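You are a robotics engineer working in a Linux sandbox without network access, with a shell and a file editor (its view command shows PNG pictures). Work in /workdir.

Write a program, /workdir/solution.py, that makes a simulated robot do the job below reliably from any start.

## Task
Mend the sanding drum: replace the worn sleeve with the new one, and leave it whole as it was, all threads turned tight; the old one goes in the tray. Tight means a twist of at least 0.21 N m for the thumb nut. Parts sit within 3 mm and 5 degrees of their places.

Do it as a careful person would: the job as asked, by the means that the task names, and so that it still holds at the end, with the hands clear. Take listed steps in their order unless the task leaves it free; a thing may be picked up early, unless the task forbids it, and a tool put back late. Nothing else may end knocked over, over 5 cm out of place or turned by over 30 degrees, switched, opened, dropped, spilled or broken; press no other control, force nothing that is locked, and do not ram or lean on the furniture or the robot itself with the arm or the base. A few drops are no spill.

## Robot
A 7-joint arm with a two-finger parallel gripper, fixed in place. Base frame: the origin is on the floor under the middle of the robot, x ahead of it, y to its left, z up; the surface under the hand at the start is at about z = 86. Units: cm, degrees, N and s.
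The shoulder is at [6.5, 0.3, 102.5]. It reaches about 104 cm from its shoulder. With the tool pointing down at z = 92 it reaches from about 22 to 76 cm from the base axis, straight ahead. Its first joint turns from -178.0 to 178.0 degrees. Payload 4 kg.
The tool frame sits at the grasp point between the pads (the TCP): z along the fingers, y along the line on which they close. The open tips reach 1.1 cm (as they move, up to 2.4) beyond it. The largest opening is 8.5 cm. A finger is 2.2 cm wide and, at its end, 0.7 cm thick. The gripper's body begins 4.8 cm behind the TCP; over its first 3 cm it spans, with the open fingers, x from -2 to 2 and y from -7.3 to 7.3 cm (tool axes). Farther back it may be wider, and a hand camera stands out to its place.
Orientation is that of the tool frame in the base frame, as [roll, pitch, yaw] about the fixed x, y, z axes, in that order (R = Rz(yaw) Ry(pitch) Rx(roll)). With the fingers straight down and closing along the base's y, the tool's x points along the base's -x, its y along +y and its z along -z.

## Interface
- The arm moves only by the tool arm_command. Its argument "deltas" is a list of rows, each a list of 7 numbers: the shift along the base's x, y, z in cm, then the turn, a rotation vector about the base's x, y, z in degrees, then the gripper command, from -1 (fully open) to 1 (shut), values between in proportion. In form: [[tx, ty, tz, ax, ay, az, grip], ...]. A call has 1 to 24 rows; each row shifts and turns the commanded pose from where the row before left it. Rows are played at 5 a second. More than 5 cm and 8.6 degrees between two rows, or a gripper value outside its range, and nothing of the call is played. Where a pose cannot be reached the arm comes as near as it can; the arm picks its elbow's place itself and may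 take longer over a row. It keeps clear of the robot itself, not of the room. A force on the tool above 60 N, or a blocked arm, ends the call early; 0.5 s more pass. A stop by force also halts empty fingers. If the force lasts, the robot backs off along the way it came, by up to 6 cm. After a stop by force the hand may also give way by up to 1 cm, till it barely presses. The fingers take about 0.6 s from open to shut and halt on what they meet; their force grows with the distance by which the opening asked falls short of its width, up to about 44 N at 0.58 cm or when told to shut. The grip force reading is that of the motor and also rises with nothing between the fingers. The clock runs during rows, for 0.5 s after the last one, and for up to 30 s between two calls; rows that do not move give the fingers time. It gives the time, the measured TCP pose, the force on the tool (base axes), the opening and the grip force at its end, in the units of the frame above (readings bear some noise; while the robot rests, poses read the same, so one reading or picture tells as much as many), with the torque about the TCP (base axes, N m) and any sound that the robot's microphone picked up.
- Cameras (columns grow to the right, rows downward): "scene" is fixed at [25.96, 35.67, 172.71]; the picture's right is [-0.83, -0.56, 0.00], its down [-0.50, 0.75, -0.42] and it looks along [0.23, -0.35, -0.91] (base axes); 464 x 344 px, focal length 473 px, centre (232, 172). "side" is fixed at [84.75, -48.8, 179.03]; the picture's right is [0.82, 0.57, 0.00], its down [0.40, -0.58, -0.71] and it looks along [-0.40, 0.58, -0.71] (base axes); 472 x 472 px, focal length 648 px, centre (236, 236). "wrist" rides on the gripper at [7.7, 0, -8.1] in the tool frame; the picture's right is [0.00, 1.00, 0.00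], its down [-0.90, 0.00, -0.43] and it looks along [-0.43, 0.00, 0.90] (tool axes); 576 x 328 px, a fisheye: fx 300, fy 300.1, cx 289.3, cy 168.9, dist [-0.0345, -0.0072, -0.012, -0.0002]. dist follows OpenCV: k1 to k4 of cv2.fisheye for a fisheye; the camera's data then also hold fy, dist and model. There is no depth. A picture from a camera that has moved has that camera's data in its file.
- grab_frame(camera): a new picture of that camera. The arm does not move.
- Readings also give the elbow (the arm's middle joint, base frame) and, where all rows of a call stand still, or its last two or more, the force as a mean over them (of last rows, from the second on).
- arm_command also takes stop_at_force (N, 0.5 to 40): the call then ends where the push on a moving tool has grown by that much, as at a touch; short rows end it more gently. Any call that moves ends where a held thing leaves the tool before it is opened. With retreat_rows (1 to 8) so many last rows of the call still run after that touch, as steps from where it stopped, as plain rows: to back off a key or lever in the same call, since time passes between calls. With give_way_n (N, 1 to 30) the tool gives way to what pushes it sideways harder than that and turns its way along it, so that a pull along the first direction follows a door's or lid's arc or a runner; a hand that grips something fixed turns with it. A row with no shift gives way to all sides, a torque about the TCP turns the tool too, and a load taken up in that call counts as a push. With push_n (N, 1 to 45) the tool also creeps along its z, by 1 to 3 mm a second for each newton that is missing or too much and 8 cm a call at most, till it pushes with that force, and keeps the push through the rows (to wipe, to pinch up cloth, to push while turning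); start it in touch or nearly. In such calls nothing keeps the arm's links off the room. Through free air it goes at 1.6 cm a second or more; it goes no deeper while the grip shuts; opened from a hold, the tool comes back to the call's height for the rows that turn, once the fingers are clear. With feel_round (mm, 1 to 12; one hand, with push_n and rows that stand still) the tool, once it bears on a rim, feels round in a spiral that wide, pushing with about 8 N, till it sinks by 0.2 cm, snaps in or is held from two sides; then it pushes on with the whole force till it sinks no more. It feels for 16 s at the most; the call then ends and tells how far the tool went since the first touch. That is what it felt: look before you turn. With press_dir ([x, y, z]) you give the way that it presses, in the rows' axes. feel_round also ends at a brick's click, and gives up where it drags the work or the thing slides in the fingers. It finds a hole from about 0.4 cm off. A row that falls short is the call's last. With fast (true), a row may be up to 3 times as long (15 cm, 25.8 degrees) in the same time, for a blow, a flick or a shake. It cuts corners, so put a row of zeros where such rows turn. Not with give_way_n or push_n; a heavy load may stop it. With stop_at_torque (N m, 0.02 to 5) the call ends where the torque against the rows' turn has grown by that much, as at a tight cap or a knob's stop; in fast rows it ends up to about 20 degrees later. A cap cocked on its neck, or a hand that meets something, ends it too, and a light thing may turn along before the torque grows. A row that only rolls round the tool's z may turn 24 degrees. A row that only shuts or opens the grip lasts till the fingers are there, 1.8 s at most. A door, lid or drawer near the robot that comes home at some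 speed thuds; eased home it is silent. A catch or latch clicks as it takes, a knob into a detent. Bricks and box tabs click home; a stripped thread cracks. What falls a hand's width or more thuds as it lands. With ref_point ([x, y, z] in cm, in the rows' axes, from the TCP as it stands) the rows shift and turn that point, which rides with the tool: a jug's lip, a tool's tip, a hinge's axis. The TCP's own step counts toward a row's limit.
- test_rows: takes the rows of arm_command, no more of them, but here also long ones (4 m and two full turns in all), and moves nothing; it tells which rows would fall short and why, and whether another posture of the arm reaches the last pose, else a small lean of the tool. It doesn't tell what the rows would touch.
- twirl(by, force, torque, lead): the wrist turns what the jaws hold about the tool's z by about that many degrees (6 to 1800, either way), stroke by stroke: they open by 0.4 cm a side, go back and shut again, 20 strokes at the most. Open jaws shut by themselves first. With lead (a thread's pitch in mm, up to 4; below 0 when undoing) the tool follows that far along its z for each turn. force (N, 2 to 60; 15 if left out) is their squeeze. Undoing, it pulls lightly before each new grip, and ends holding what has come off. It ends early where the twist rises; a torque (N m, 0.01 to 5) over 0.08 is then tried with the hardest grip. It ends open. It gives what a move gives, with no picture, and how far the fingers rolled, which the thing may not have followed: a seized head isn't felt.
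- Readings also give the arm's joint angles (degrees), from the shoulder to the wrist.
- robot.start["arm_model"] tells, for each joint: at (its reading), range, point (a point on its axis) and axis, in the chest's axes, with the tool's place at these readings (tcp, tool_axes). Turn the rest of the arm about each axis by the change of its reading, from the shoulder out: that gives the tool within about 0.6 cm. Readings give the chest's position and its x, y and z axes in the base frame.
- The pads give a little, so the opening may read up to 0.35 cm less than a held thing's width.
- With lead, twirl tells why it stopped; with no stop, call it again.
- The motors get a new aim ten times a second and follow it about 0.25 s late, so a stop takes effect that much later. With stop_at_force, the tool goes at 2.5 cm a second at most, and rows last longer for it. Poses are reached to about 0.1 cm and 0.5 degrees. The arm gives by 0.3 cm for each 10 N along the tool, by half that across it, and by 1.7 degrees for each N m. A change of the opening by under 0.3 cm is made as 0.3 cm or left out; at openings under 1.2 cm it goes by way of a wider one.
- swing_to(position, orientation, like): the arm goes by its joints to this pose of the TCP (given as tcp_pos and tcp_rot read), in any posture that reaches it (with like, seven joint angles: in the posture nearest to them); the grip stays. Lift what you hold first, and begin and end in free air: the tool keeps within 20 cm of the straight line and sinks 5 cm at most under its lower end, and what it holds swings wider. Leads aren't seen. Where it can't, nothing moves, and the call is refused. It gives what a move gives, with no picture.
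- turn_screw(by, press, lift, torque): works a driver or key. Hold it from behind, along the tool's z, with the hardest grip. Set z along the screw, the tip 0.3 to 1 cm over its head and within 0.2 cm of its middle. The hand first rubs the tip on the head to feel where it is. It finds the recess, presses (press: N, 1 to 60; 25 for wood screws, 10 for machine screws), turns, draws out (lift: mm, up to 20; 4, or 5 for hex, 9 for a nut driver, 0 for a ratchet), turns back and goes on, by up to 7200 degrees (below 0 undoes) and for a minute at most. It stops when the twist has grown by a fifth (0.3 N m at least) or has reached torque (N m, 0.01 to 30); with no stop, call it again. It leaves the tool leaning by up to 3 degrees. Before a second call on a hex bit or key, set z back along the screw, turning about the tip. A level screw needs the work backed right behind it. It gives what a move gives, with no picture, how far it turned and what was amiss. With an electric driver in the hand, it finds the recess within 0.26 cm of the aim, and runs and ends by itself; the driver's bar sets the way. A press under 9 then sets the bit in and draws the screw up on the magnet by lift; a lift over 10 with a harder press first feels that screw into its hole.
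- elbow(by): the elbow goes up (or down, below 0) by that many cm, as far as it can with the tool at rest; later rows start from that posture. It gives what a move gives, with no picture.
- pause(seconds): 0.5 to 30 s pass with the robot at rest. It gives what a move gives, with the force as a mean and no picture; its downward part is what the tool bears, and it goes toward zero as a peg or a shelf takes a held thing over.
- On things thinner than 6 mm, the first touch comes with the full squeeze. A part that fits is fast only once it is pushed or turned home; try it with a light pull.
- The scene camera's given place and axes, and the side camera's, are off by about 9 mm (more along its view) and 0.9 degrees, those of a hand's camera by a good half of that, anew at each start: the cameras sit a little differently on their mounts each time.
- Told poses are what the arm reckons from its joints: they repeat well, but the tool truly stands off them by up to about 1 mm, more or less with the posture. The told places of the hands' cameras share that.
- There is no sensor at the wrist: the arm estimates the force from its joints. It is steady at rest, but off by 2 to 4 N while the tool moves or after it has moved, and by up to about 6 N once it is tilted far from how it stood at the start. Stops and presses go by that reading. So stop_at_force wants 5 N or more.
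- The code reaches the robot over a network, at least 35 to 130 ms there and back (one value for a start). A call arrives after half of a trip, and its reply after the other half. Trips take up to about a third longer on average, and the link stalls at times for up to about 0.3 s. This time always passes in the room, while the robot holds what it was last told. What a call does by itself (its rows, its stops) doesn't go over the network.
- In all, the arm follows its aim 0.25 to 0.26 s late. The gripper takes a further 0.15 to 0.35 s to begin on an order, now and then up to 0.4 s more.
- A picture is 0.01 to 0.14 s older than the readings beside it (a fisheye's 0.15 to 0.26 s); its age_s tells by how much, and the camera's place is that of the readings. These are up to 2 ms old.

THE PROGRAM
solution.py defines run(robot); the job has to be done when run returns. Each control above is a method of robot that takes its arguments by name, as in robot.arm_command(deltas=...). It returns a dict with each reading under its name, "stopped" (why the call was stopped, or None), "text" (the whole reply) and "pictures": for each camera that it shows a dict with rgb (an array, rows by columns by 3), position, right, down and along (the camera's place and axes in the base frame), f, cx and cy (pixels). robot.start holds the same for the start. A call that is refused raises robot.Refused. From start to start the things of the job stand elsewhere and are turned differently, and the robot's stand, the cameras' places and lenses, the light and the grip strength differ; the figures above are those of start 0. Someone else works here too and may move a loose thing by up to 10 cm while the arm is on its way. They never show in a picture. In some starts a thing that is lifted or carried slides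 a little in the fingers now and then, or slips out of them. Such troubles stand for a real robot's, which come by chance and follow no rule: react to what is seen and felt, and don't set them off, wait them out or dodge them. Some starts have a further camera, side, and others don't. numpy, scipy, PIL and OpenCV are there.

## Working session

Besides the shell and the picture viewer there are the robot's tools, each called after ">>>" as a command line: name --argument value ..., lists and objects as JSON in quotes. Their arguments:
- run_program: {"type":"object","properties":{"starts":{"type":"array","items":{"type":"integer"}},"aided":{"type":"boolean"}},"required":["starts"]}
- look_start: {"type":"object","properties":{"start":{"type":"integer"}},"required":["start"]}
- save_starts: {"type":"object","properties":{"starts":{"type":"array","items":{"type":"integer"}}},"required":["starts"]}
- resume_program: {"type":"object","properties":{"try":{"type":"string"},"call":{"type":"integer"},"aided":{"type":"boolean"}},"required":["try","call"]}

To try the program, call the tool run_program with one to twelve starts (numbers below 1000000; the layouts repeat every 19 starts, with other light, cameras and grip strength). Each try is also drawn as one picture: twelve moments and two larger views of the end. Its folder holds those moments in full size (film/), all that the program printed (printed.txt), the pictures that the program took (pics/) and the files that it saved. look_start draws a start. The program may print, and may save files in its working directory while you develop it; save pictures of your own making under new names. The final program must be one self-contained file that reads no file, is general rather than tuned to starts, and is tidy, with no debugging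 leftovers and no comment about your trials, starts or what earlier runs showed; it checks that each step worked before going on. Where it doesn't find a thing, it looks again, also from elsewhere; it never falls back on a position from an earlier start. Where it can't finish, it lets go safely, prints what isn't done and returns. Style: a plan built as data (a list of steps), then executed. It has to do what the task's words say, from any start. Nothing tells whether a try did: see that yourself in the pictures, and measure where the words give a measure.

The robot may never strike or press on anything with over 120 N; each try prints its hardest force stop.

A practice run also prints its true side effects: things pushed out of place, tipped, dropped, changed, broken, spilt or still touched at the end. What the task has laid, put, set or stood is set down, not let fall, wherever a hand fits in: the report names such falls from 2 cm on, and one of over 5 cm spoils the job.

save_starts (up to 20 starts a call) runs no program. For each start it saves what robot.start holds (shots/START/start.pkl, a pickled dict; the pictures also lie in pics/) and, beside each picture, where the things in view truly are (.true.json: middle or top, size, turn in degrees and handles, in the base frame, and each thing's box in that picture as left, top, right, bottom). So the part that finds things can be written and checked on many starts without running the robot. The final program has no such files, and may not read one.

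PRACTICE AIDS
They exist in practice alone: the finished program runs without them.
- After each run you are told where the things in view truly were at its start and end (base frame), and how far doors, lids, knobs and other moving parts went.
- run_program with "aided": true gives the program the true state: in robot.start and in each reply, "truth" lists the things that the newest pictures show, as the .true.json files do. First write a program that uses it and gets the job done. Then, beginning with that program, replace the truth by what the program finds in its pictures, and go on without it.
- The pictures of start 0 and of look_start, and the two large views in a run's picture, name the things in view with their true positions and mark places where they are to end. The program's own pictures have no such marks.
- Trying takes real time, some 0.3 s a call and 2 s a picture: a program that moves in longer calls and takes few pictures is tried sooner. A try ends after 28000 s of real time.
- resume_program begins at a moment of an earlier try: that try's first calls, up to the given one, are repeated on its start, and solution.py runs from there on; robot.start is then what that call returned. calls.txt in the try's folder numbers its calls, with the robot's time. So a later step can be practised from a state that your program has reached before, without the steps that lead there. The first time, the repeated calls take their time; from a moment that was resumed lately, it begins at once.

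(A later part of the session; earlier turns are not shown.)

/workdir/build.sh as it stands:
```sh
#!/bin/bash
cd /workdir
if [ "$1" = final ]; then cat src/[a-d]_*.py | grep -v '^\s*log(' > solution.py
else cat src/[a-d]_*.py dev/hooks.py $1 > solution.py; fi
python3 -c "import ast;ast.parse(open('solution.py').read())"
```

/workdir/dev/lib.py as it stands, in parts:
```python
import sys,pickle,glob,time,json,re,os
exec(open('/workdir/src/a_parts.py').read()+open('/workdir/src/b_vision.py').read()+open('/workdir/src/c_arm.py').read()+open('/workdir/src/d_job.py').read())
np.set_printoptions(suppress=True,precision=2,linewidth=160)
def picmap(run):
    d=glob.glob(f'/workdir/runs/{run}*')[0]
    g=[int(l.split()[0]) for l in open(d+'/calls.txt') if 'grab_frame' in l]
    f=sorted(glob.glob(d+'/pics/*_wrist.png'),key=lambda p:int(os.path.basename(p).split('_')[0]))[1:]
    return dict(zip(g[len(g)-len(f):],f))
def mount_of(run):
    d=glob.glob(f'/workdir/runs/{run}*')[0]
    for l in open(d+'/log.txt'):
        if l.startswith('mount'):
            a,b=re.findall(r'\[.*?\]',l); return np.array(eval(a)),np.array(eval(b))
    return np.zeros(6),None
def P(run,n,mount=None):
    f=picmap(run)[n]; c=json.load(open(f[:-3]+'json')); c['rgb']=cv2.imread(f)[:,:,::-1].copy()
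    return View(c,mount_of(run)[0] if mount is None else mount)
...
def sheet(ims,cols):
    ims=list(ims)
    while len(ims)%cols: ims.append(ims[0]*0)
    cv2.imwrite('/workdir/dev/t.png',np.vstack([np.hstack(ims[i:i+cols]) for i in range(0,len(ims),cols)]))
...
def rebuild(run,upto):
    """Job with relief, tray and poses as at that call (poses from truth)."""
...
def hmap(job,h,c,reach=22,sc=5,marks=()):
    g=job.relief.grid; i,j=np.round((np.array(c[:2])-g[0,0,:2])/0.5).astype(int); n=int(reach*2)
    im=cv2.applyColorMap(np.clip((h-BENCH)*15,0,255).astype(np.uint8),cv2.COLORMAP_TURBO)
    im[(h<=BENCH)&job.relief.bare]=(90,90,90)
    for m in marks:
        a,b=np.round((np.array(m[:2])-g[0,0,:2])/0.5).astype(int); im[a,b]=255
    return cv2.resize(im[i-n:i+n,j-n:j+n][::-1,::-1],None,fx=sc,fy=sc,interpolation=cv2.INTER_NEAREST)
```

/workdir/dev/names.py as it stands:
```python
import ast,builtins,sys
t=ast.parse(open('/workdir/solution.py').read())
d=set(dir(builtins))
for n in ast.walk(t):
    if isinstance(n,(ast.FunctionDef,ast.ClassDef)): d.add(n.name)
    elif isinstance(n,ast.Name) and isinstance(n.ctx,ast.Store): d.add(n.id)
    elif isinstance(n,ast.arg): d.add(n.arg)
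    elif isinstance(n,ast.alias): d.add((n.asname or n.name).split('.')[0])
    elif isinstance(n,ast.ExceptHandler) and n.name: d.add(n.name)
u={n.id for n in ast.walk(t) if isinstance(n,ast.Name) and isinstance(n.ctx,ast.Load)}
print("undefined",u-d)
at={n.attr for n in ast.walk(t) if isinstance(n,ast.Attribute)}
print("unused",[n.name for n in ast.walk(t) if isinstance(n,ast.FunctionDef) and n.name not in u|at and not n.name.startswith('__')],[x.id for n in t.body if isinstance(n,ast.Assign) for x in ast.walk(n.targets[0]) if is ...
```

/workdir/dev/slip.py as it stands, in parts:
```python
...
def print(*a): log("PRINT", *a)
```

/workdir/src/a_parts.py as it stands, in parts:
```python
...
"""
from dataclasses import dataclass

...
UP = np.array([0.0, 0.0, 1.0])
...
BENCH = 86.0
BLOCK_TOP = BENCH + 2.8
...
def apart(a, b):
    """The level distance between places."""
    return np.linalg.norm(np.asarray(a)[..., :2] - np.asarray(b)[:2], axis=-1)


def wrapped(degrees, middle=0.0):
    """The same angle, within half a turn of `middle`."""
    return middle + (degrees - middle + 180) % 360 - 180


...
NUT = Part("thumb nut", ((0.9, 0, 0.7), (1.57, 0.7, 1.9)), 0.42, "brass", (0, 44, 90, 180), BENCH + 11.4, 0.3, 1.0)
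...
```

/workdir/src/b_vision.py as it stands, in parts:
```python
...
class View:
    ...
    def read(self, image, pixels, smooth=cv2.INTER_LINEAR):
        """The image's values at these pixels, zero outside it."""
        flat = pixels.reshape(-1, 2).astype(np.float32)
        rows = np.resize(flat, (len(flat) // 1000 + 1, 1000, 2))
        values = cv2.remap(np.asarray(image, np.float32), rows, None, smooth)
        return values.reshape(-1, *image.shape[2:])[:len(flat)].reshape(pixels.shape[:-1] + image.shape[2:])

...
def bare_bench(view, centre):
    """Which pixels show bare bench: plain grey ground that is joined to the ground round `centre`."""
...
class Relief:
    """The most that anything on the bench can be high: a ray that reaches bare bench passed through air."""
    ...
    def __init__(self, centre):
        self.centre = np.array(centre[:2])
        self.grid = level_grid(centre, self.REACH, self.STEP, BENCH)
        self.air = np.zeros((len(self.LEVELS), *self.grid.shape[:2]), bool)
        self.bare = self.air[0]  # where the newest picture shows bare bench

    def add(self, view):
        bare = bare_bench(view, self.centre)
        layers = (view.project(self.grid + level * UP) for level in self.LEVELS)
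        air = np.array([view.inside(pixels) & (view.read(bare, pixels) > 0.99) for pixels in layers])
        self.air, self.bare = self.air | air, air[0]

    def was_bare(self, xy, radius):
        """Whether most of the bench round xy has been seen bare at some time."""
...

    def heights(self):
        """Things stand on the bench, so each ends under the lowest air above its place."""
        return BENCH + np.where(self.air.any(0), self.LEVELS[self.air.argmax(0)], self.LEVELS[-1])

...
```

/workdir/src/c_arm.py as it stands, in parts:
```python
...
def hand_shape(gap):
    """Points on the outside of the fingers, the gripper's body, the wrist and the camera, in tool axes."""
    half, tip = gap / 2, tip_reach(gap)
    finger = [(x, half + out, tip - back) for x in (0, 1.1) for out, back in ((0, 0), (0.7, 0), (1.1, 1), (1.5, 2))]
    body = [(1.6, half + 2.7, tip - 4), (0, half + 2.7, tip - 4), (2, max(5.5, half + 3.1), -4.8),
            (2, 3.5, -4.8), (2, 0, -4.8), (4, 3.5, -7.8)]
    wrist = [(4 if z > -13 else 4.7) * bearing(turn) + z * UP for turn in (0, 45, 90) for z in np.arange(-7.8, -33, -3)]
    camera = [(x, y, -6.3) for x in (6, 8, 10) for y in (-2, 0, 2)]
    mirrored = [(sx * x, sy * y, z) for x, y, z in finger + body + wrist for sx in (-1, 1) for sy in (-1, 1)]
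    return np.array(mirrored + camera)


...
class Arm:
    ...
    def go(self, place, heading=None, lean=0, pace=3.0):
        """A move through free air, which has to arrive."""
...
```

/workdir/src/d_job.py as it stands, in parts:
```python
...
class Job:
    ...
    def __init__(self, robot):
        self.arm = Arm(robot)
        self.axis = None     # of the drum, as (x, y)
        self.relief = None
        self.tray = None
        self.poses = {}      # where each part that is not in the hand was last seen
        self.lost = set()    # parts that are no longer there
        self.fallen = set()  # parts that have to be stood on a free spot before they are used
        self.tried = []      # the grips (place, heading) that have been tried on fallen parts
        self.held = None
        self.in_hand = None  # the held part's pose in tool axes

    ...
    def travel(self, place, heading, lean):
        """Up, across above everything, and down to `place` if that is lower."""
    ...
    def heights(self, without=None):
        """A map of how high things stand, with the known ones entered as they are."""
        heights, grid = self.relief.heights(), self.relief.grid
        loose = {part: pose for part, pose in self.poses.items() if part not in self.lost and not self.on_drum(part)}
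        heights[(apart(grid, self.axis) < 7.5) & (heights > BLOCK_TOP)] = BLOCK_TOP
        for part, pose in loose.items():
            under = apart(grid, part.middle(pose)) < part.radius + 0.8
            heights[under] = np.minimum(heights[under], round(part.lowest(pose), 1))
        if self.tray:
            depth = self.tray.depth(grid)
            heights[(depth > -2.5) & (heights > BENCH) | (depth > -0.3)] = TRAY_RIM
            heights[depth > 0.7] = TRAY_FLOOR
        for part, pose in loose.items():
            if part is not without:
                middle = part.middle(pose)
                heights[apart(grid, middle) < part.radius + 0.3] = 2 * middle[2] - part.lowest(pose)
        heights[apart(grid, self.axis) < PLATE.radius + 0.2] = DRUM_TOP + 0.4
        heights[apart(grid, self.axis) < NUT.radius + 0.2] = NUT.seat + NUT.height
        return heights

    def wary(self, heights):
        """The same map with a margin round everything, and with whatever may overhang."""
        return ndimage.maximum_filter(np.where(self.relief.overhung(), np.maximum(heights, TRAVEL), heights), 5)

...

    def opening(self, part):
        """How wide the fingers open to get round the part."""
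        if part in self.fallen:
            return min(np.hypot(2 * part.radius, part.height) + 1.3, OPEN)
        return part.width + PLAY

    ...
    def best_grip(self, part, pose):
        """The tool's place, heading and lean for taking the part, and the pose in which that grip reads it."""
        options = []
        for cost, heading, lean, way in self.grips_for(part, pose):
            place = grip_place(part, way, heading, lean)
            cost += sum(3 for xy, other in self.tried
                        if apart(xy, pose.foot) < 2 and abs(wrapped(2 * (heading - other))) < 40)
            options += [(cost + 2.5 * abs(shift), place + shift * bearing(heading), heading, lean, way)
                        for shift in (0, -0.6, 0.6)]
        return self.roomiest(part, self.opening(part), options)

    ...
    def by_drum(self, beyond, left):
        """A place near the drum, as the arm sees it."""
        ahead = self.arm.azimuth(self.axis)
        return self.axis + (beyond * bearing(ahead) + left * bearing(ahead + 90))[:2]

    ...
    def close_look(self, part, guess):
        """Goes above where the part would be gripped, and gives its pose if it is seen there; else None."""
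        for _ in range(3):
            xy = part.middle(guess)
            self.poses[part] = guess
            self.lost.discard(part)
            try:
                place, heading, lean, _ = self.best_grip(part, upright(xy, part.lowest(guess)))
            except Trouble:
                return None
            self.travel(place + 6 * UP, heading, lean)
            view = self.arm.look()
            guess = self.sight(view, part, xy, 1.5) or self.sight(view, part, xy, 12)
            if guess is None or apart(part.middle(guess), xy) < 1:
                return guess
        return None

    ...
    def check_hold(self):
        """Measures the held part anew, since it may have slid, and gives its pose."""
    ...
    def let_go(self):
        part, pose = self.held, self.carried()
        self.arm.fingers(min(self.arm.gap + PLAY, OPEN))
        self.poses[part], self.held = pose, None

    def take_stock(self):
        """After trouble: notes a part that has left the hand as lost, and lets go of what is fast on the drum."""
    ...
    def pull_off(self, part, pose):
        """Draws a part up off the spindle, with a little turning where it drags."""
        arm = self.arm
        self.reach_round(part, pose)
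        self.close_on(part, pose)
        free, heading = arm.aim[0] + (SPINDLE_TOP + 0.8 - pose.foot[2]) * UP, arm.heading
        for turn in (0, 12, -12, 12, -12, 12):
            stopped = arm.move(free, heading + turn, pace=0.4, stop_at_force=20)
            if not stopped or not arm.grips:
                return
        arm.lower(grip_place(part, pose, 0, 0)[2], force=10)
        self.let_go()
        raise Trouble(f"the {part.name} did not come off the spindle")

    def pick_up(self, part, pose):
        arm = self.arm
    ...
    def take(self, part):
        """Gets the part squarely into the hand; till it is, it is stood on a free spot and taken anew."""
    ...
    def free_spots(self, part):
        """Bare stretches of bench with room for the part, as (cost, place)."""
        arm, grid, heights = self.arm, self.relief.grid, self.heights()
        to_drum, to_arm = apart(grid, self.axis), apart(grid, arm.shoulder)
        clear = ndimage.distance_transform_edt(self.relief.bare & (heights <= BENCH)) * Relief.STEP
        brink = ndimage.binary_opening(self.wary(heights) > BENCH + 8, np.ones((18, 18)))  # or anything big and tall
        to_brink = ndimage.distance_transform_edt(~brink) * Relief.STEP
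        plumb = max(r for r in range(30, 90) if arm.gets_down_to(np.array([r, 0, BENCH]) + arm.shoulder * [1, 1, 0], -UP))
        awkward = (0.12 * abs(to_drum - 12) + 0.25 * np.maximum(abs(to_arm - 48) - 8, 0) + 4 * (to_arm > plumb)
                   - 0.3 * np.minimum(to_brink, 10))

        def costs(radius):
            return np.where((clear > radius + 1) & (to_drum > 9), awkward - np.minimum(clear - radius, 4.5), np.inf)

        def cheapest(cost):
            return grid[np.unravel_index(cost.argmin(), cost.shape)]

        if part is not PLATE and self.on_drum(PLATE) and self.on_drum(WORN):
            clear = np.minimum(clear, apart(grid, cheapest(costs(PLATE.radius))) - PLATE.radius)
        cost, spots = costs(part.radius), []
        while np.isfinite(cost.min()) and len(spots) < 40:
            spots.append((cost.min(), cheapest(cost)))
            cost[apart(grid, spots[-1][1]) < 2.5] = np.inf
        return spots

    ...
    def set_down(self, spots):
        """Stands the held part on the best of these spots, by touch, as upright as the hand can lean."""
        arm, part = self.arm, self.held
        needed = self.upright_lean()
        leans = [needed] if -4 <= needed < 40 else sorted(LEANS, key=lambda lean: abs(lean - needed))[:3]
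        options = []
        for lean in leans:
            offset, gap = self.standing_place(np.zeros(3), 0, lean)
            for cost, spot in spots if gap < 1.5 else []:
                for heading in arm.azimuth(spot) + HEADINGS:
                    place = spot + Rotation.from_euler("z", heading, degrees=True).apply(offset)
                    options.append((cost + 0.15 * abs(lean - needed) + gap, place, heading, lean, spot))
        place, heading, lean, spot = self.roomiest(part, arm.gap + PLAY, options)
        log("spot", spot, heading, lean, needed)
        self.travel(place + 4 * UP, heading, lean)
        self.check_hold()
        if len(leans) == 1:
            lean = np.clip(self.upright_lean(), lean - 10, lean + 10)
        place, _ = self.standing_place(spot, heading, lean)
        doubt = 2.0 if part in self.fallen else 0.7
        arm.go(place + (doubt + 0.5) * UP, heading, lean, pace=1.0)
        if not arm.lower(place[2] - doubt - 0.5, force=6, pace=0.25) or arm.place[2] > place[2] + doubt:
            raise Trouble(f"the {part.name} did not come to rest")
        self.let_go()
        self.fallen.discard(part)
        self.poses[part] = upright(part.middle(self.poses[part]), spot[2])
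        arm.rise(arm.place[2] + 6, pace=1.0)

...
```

View /workdir/runs/017_start8/film/11_1365s.png

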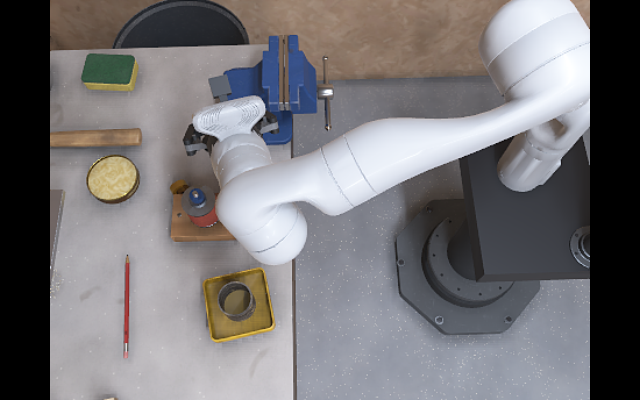

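```bash
cd /workdir && mkdir -p old/src_017 && cp src/* old/src_017/ && python3 - <<'E'
import re
def sub(f,a,b):
    s=open(f).read(); assert s.count(a)==1,(f,a,s.count(a)); open(f,'w').write(s.replace(a,b))
sub('src/c_arm.py','''    body = [(1.6, half + 2.7, tip - 4), (0, half + 2.7, tip - 4), (2, max(5.5, half + 3.1), -4.8),
            (2, 3.5, -4.8), (2, 0, -4.8), (4, 3.5, -7.8)]
''','''    knuckle = max(6.2, half + 3.1)
    body = [(1.6, half + 2.7, tip - 4), (0, half + 2.7, tip - 4), (2, max(5.5, half + 3.1), -4.8), (2, 3.5, -4.8),
            (2, 0, -4.8), (2, knuckle, -6.3), (0, knuckle, -6.3), (2, knuckle, -7.8), (4, 3.5, -7.8)]
''')
sub('src/b_vision.py','''    def heights(self):
        """Things stand''','''    def off_bench(self):
        """Where the bench has ended, as far as it has been seen."""
        corners = cv2.convexHull(np.argwhere(self.air[0])[:, ::-1].astype(np.int32))
        return ~ndimage.binary_erosion(cv2.fillConvexPoly(np.zeros(self.bare.shape, np.uint8), corners, 1), iterations=3)

    def heights(self):
        """Things stand''')
sub('src/d_job.py','''        heights[(apart(grid, self.axis) < 7.5) & (heights > BLOCK_TOP)] = BLOCK_TOP
''','''        heights[self.relief.off_bench() & (apart(grid, self.by_drum(-22, 0)) < 16)] = BENCH  # between arm and bench
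        heights[(apart(grid, self.axis) < 7.5) & (heights > BLOCK_TOP)] = BLOCK_TOP
''')
sub('src/d_job.py','''        brink = ndimage.binary_opening(self.wary(heights) > BENCH + 8, np.ones((18, 18)))  # or anything big and tall
        to_brink = ndimage.distance_transform_edt(~brink) * Relief.STEP
''','''        bulky = ndimage.binary_opening(self.wary(heights) > BENCH + 8, np.ones((18, 18)))
        to_brink = ndimage.distance_transform_edt(~(bulky | self.relief.off_bench())) * Relief.STEP
''')
sub('src/d_job.py','''        self.tried = []      # the grips (place, heading) that have been tried on fallen parts
''','''        self.tried = []      # where, and at which heading, the hand has worked in vain or on a fallen part
''')
sub('src/d_job.py','''    def opening(self, part):''','''    def reluctance(self, xy, heading):
        """A cost for each time that the hand has already tried the same there."""
        return sum(3 for place, other in self.tried if apart(place, xy) < 2 and abs(wrapped(2 * (heading - other))) < 40)

    def opening(self, part):''')
sub('src/d_job.py','''            cost += sum(3 for xy, other in self.tried
                        if apart(xy, pose.foot) < 2 and abs(wrapped(2 * (heading - other))) < 40)
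''','''            cost += self.reluctance(pose.foot, heading)
''')
sub('src/d_job.py','''                    options.append((cost + 0.15 * abs(lean - needed) + gap, place, heading, lean, spot))
''','''                    extra = 0.3 * abs(lean - needed) + gap + self.reluctance(spot, heading)
                    options.append((cost + extra, place, heading, lean, spot))
''')
sub('src/d_job.py','''        self.travel(place + 4 * UP, heading, lean)
        self.check_hold()
''','''        self.tried.append((spot, heading))
        self.travel(place + 3.5 * UP, heading, lean)
        self.check_hold()
''')
sub('src/d_job.py','''        arm.go(place + (doubt + 0.5) * UP, heading, lean, pace=1.0)
        if not arm.lower''','''        arm.go(np.array([*place[:2], max(arm.aim[0][2], place[2] + doubt)]), heading, lean, pace=1.0)
        if not arm.lower''')
sub('src/d_job.py','''        self.let_go()
        self.fallen.discard(part)
''','''        self.let_go()
        self.tried.pop()
        self.fallen.discard(part)
''')
sub('src/d_job.py','''            self.lost.discard(part)
            return True
        return False

    def put_in_tray(self, part):
''','''            self.lost.discard(part)
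            self.fallen.discard(part)
            return True
        return False

    def put_in_tray(self, part):
        if part in self.fallen:
            with suppress(Trouble):  # if it has fallen into the tray and can't be had, it may stay there
                self.take(part)
            self.take_stock()
''')
sub('src/a_parts.py','from dataclasses import dataclass','from contextlib import suppress\nfrom dataclasses import dataclass')
E
cd dev && python3 - <<'E'
from lib import *
ims=[]
for r in ('017_start8','017_start5','017_start1','017_start2','017_start3','017_start13'):
    job=rebuild(r,60)
    ims.append(hmap(job,job.heights(),job.axis,reach=35,sc=3))
sheet(ims,3)
E
```

```text
(no output)
```

View /workdir/dev/t.png

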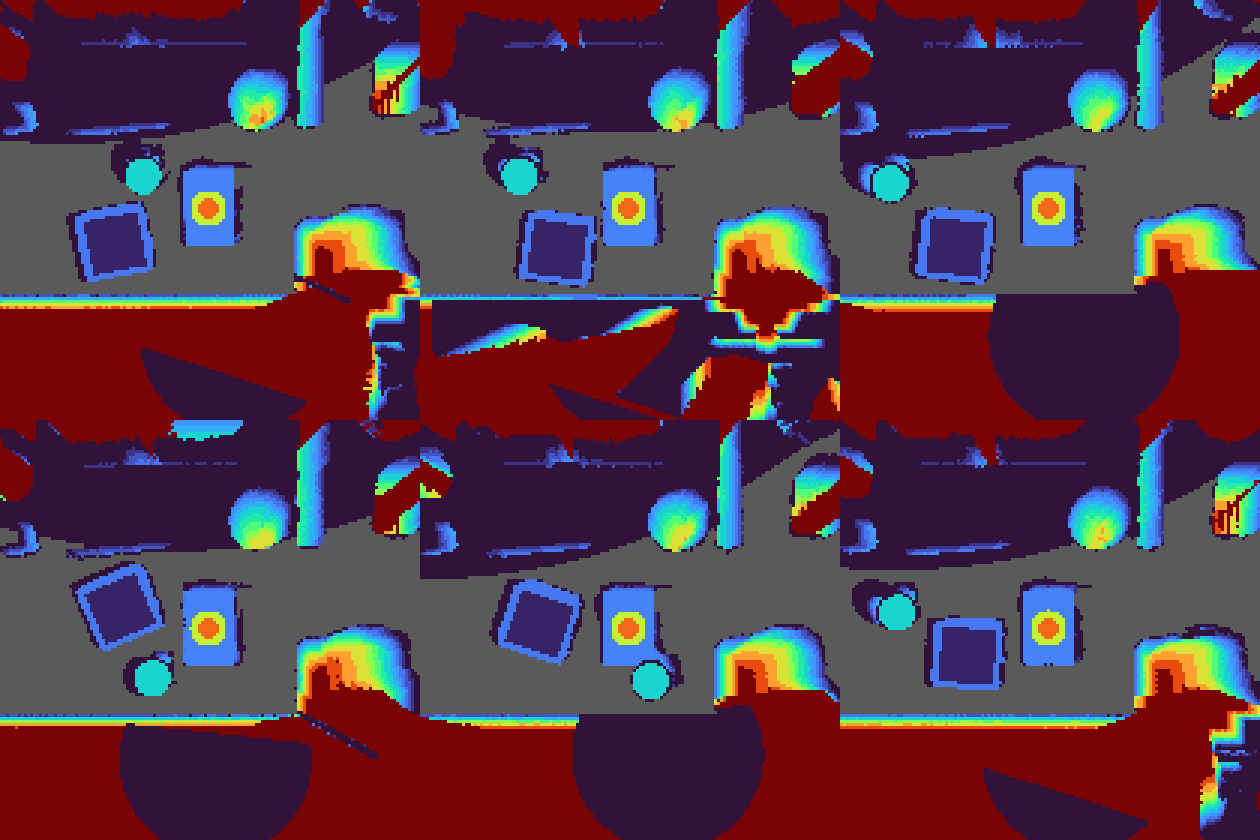

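```bash
cd /workdir/dev && python3 - <<'E'
from lib import *
ims=[]
for r in ('017_start5','017_start8','017_start13','017_start2'):
    m,axis=mount_of(r); rel=Relief(axis); k=0
    for n in picmap(r):
        if n>60: break
        v=P(r,n)
        if n<24 or abs(v.axes[2,2])>0.995 and v.eye[2]>112:
            rel.add(v)
            off=(rel.bare&(rel.grid[...,0]<axis[0]-16)).sum()
            print(r,n,off,end='; ')
            if off>30 and k<2:
                k+=1
                im=v.picture['rgb'][:,:,::-1].copy(); b=bare_bench(v,axis)
                im[b]=(0.6*im[b]+0.4*np.array([0,255,0])).astype(np.uint8)
                cv2.putText(im,f'{r} {n}',(4,14),0,0.5,(0,255,255),1); ims.append(im)
    print()
sheet(ims,2)
E
```

```text
017_start5 4 0; 017_start5 6 0; 017_start5 8 0; 017_start5 10 0; 017_start5 12 0; 017_start5 14 0; 017_start5 16 0; 017_start5 18 0; 017_start5 20 0; 017_start5 22 0; 017_start5 25 0; 017_start5 27 2680; 017_start5 29 0; 017_start5 31 0; 017_start5 33 0; 
017_start8 4 0; 017_start8 6 0; 017_start8 8 0; 017_start8 10 0; 017_start8 12 0; 017_start8 14 0; 017_start8 16 0; 017_start8 18 0; 017_start8 20 0; 017_start8 22 0; 017_start8 25 0; 017_start8 27 717; 017_start8 29 0; 017_start8 31 0; 017_start8 33 0; 
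017_start13 4 0; 017_start13 6 0; 017_start13 8 0; 017_start13 10 0; 017_start13 12 0; 017_start13 14 0; 017_start13 16 0; 017_start13 18 0; 017_start13 20 0; 017_start13 22 0; 017_start13 25 0; 017_start13 27 751; 017_start13 29 0; 017_start13 31 0; 017_start13 33 0; 
017_start2 4 0; 017_start2 6 0; 017_start2 8 0; 017_start2 10 0; 017_start2 12 0; 017_start2 14 0; 017_start2 16 0; 017_start2 18 0; 017_start2 20 46; 017_start2 22 0; 017_start2 25 0; 017_start2 27 0; 017_start2 29 0; 017_start2 31 0; 017_start2 33 0; 
```

View /workdir/dev/t.png

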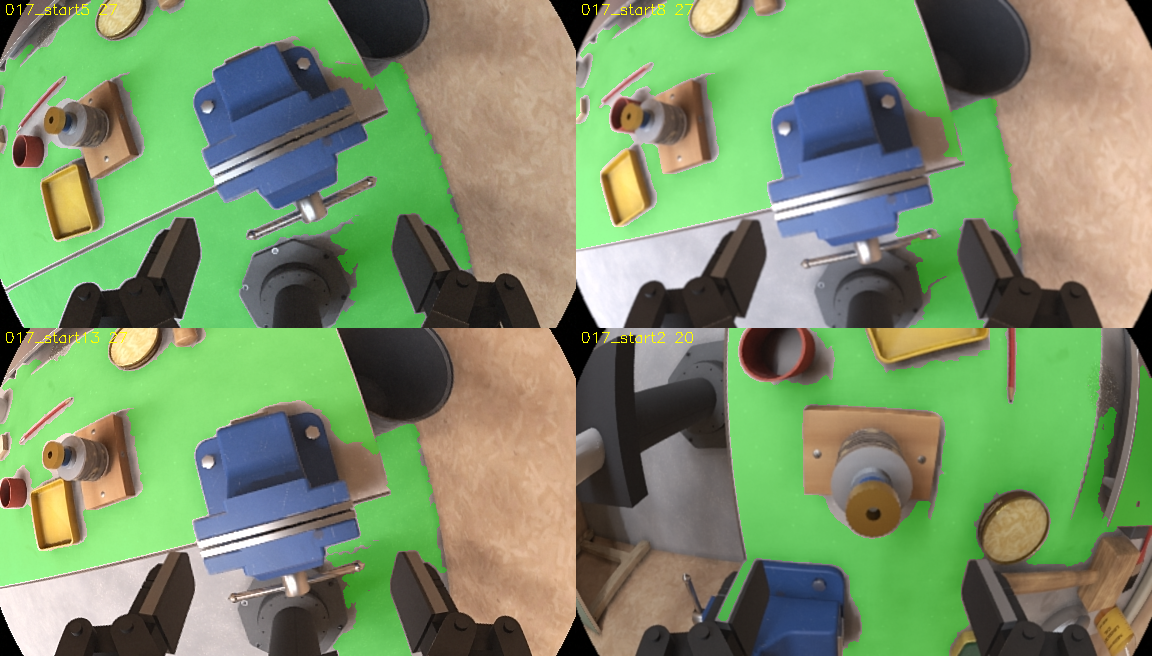

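```bash
cd /workdir && cat > dev/ed.py <<'E'
def sub(f,a,b):
    f='/workdir/src/'+{'a':'a_parts.py','b':'b_vision.py','c':'c_arm.py','d':'d_job.py'}.get(f,f)
    s=open(f).read(); assert s.count(a)==1,(f,a,s.count(a)); open(f,'w').write(s.replace(a,b))
E
cd dev && python3 - <<'E'
from ed import sub
sub('b','''        corners = cv2.convexHull(np.argwhere(self.air[0])[:, ::-1].astype(np.int32))
        return ~ndimage.binary_erosion(cv2.fillConvexPoly(np.zeros(self.bare.shape, np.uint8), corners, 1), iterations=3)
''','''        patches, _ = ndimage.label(ndimage.binary_opening(self.times_bare > 2, iterations=2))
        top = np.argwhere(patches == np.bincount(patches.ravel())[1:].argmax() + 1)[:, ::-1].astype(np.int32)
        hull = cv2.fillConvexPoly(np.zeros(patches.shape, np.uint8), cv2.convexHull(top), 1)
        return ~ndimage.binary_erosion(hull, iterations=2)
''')
sub('b','''        self.bare = self.air[0]  # where the newest picture shows bare bench
''','''        self.bare = self.air[0]  # where the newest picture shows bare bench
        self.times_bare = np.zeros(self.bare.shape, int)
''')
sub('b','''        self.air, self.bare = self.air | air, air[0]
''','''        self.air, self.bare = self.air | air, air[0]
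        self.times_bare += self.bare
''')
sub('d','''        clear = ndimage.distance_transform_edt(self.relief.bare & (heights <= BENCH)) * Relief.STEP
''','''        off_bench = self.relief.off_bench()
        clear = ndimage.distance_transform_edt(self.relief.bare & (heights <= BENCH) & ~off_bench) * Relief.STEP
''')
sub('d','(bulky | self.relief.off_bench())','(bulky | off_bench)')
E
python3 - <<'E'
from lib import *
ims=[]
for r in ('017_start8','017_start5','017_start1','017_start2','017_start3','017_start13'):
    job=rebuild(r,60)
    im=hmap(job,job.heights(),job.axis,reach=35,sc=3,marks=[s for _,s in job.free_spots(NUT)[:3]])
    ims.append(im)
sheet(ims,3)
E
```

```text
(no output)
```

View /workdir/dev/t.png

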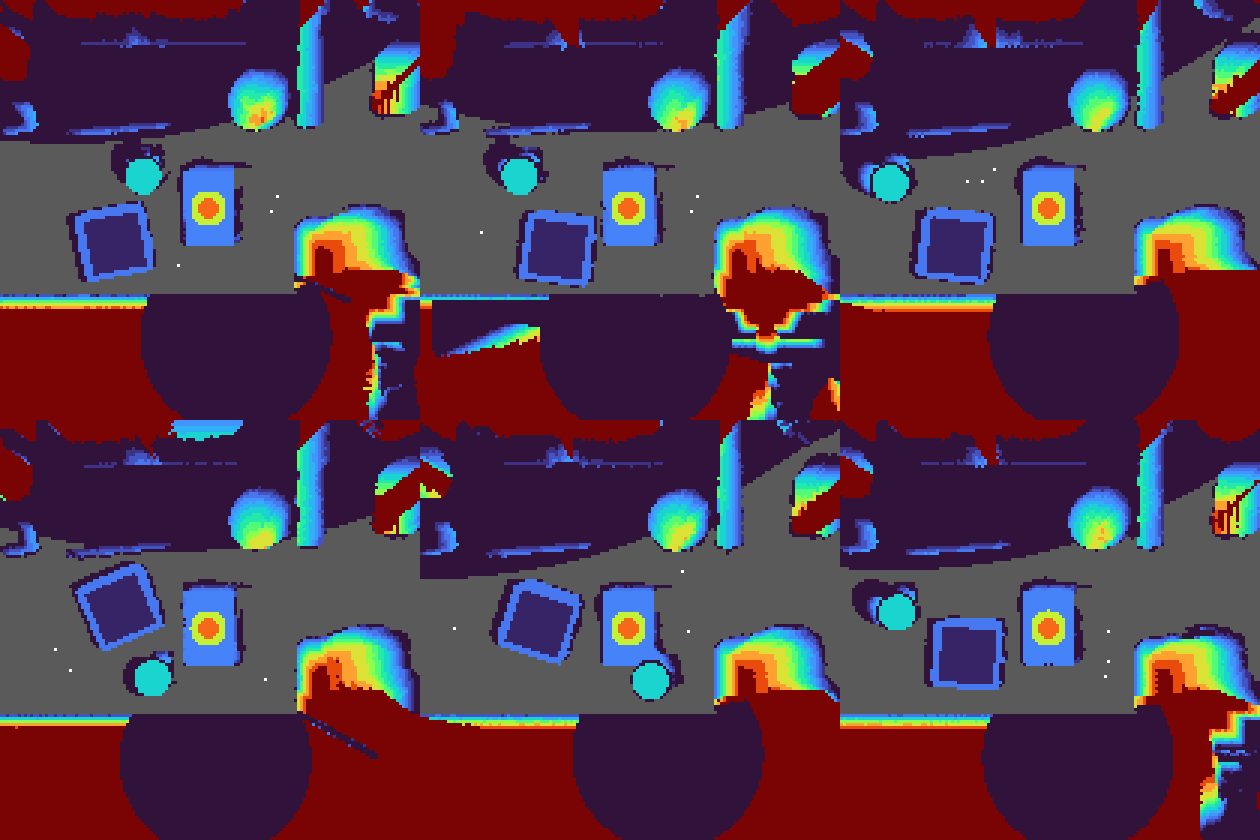

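```bash
cd /workdir/dev && python3 - <<'E'
from ed import sub
sub('d','self.by_drum(-22, 0)) < 16)]','self.by_drum(-22, 3)) < 14)]')
E
cd .. && sed -i 's/^SEED, DROPS, CHANCE = .*/SEED, DROPS, CHANCE = 1, 3, 0.16/' dev/slip.py && ./build.sh dev/slip.py && python3 dev/names.py
```

```text
undefined set()
unused [] []
```

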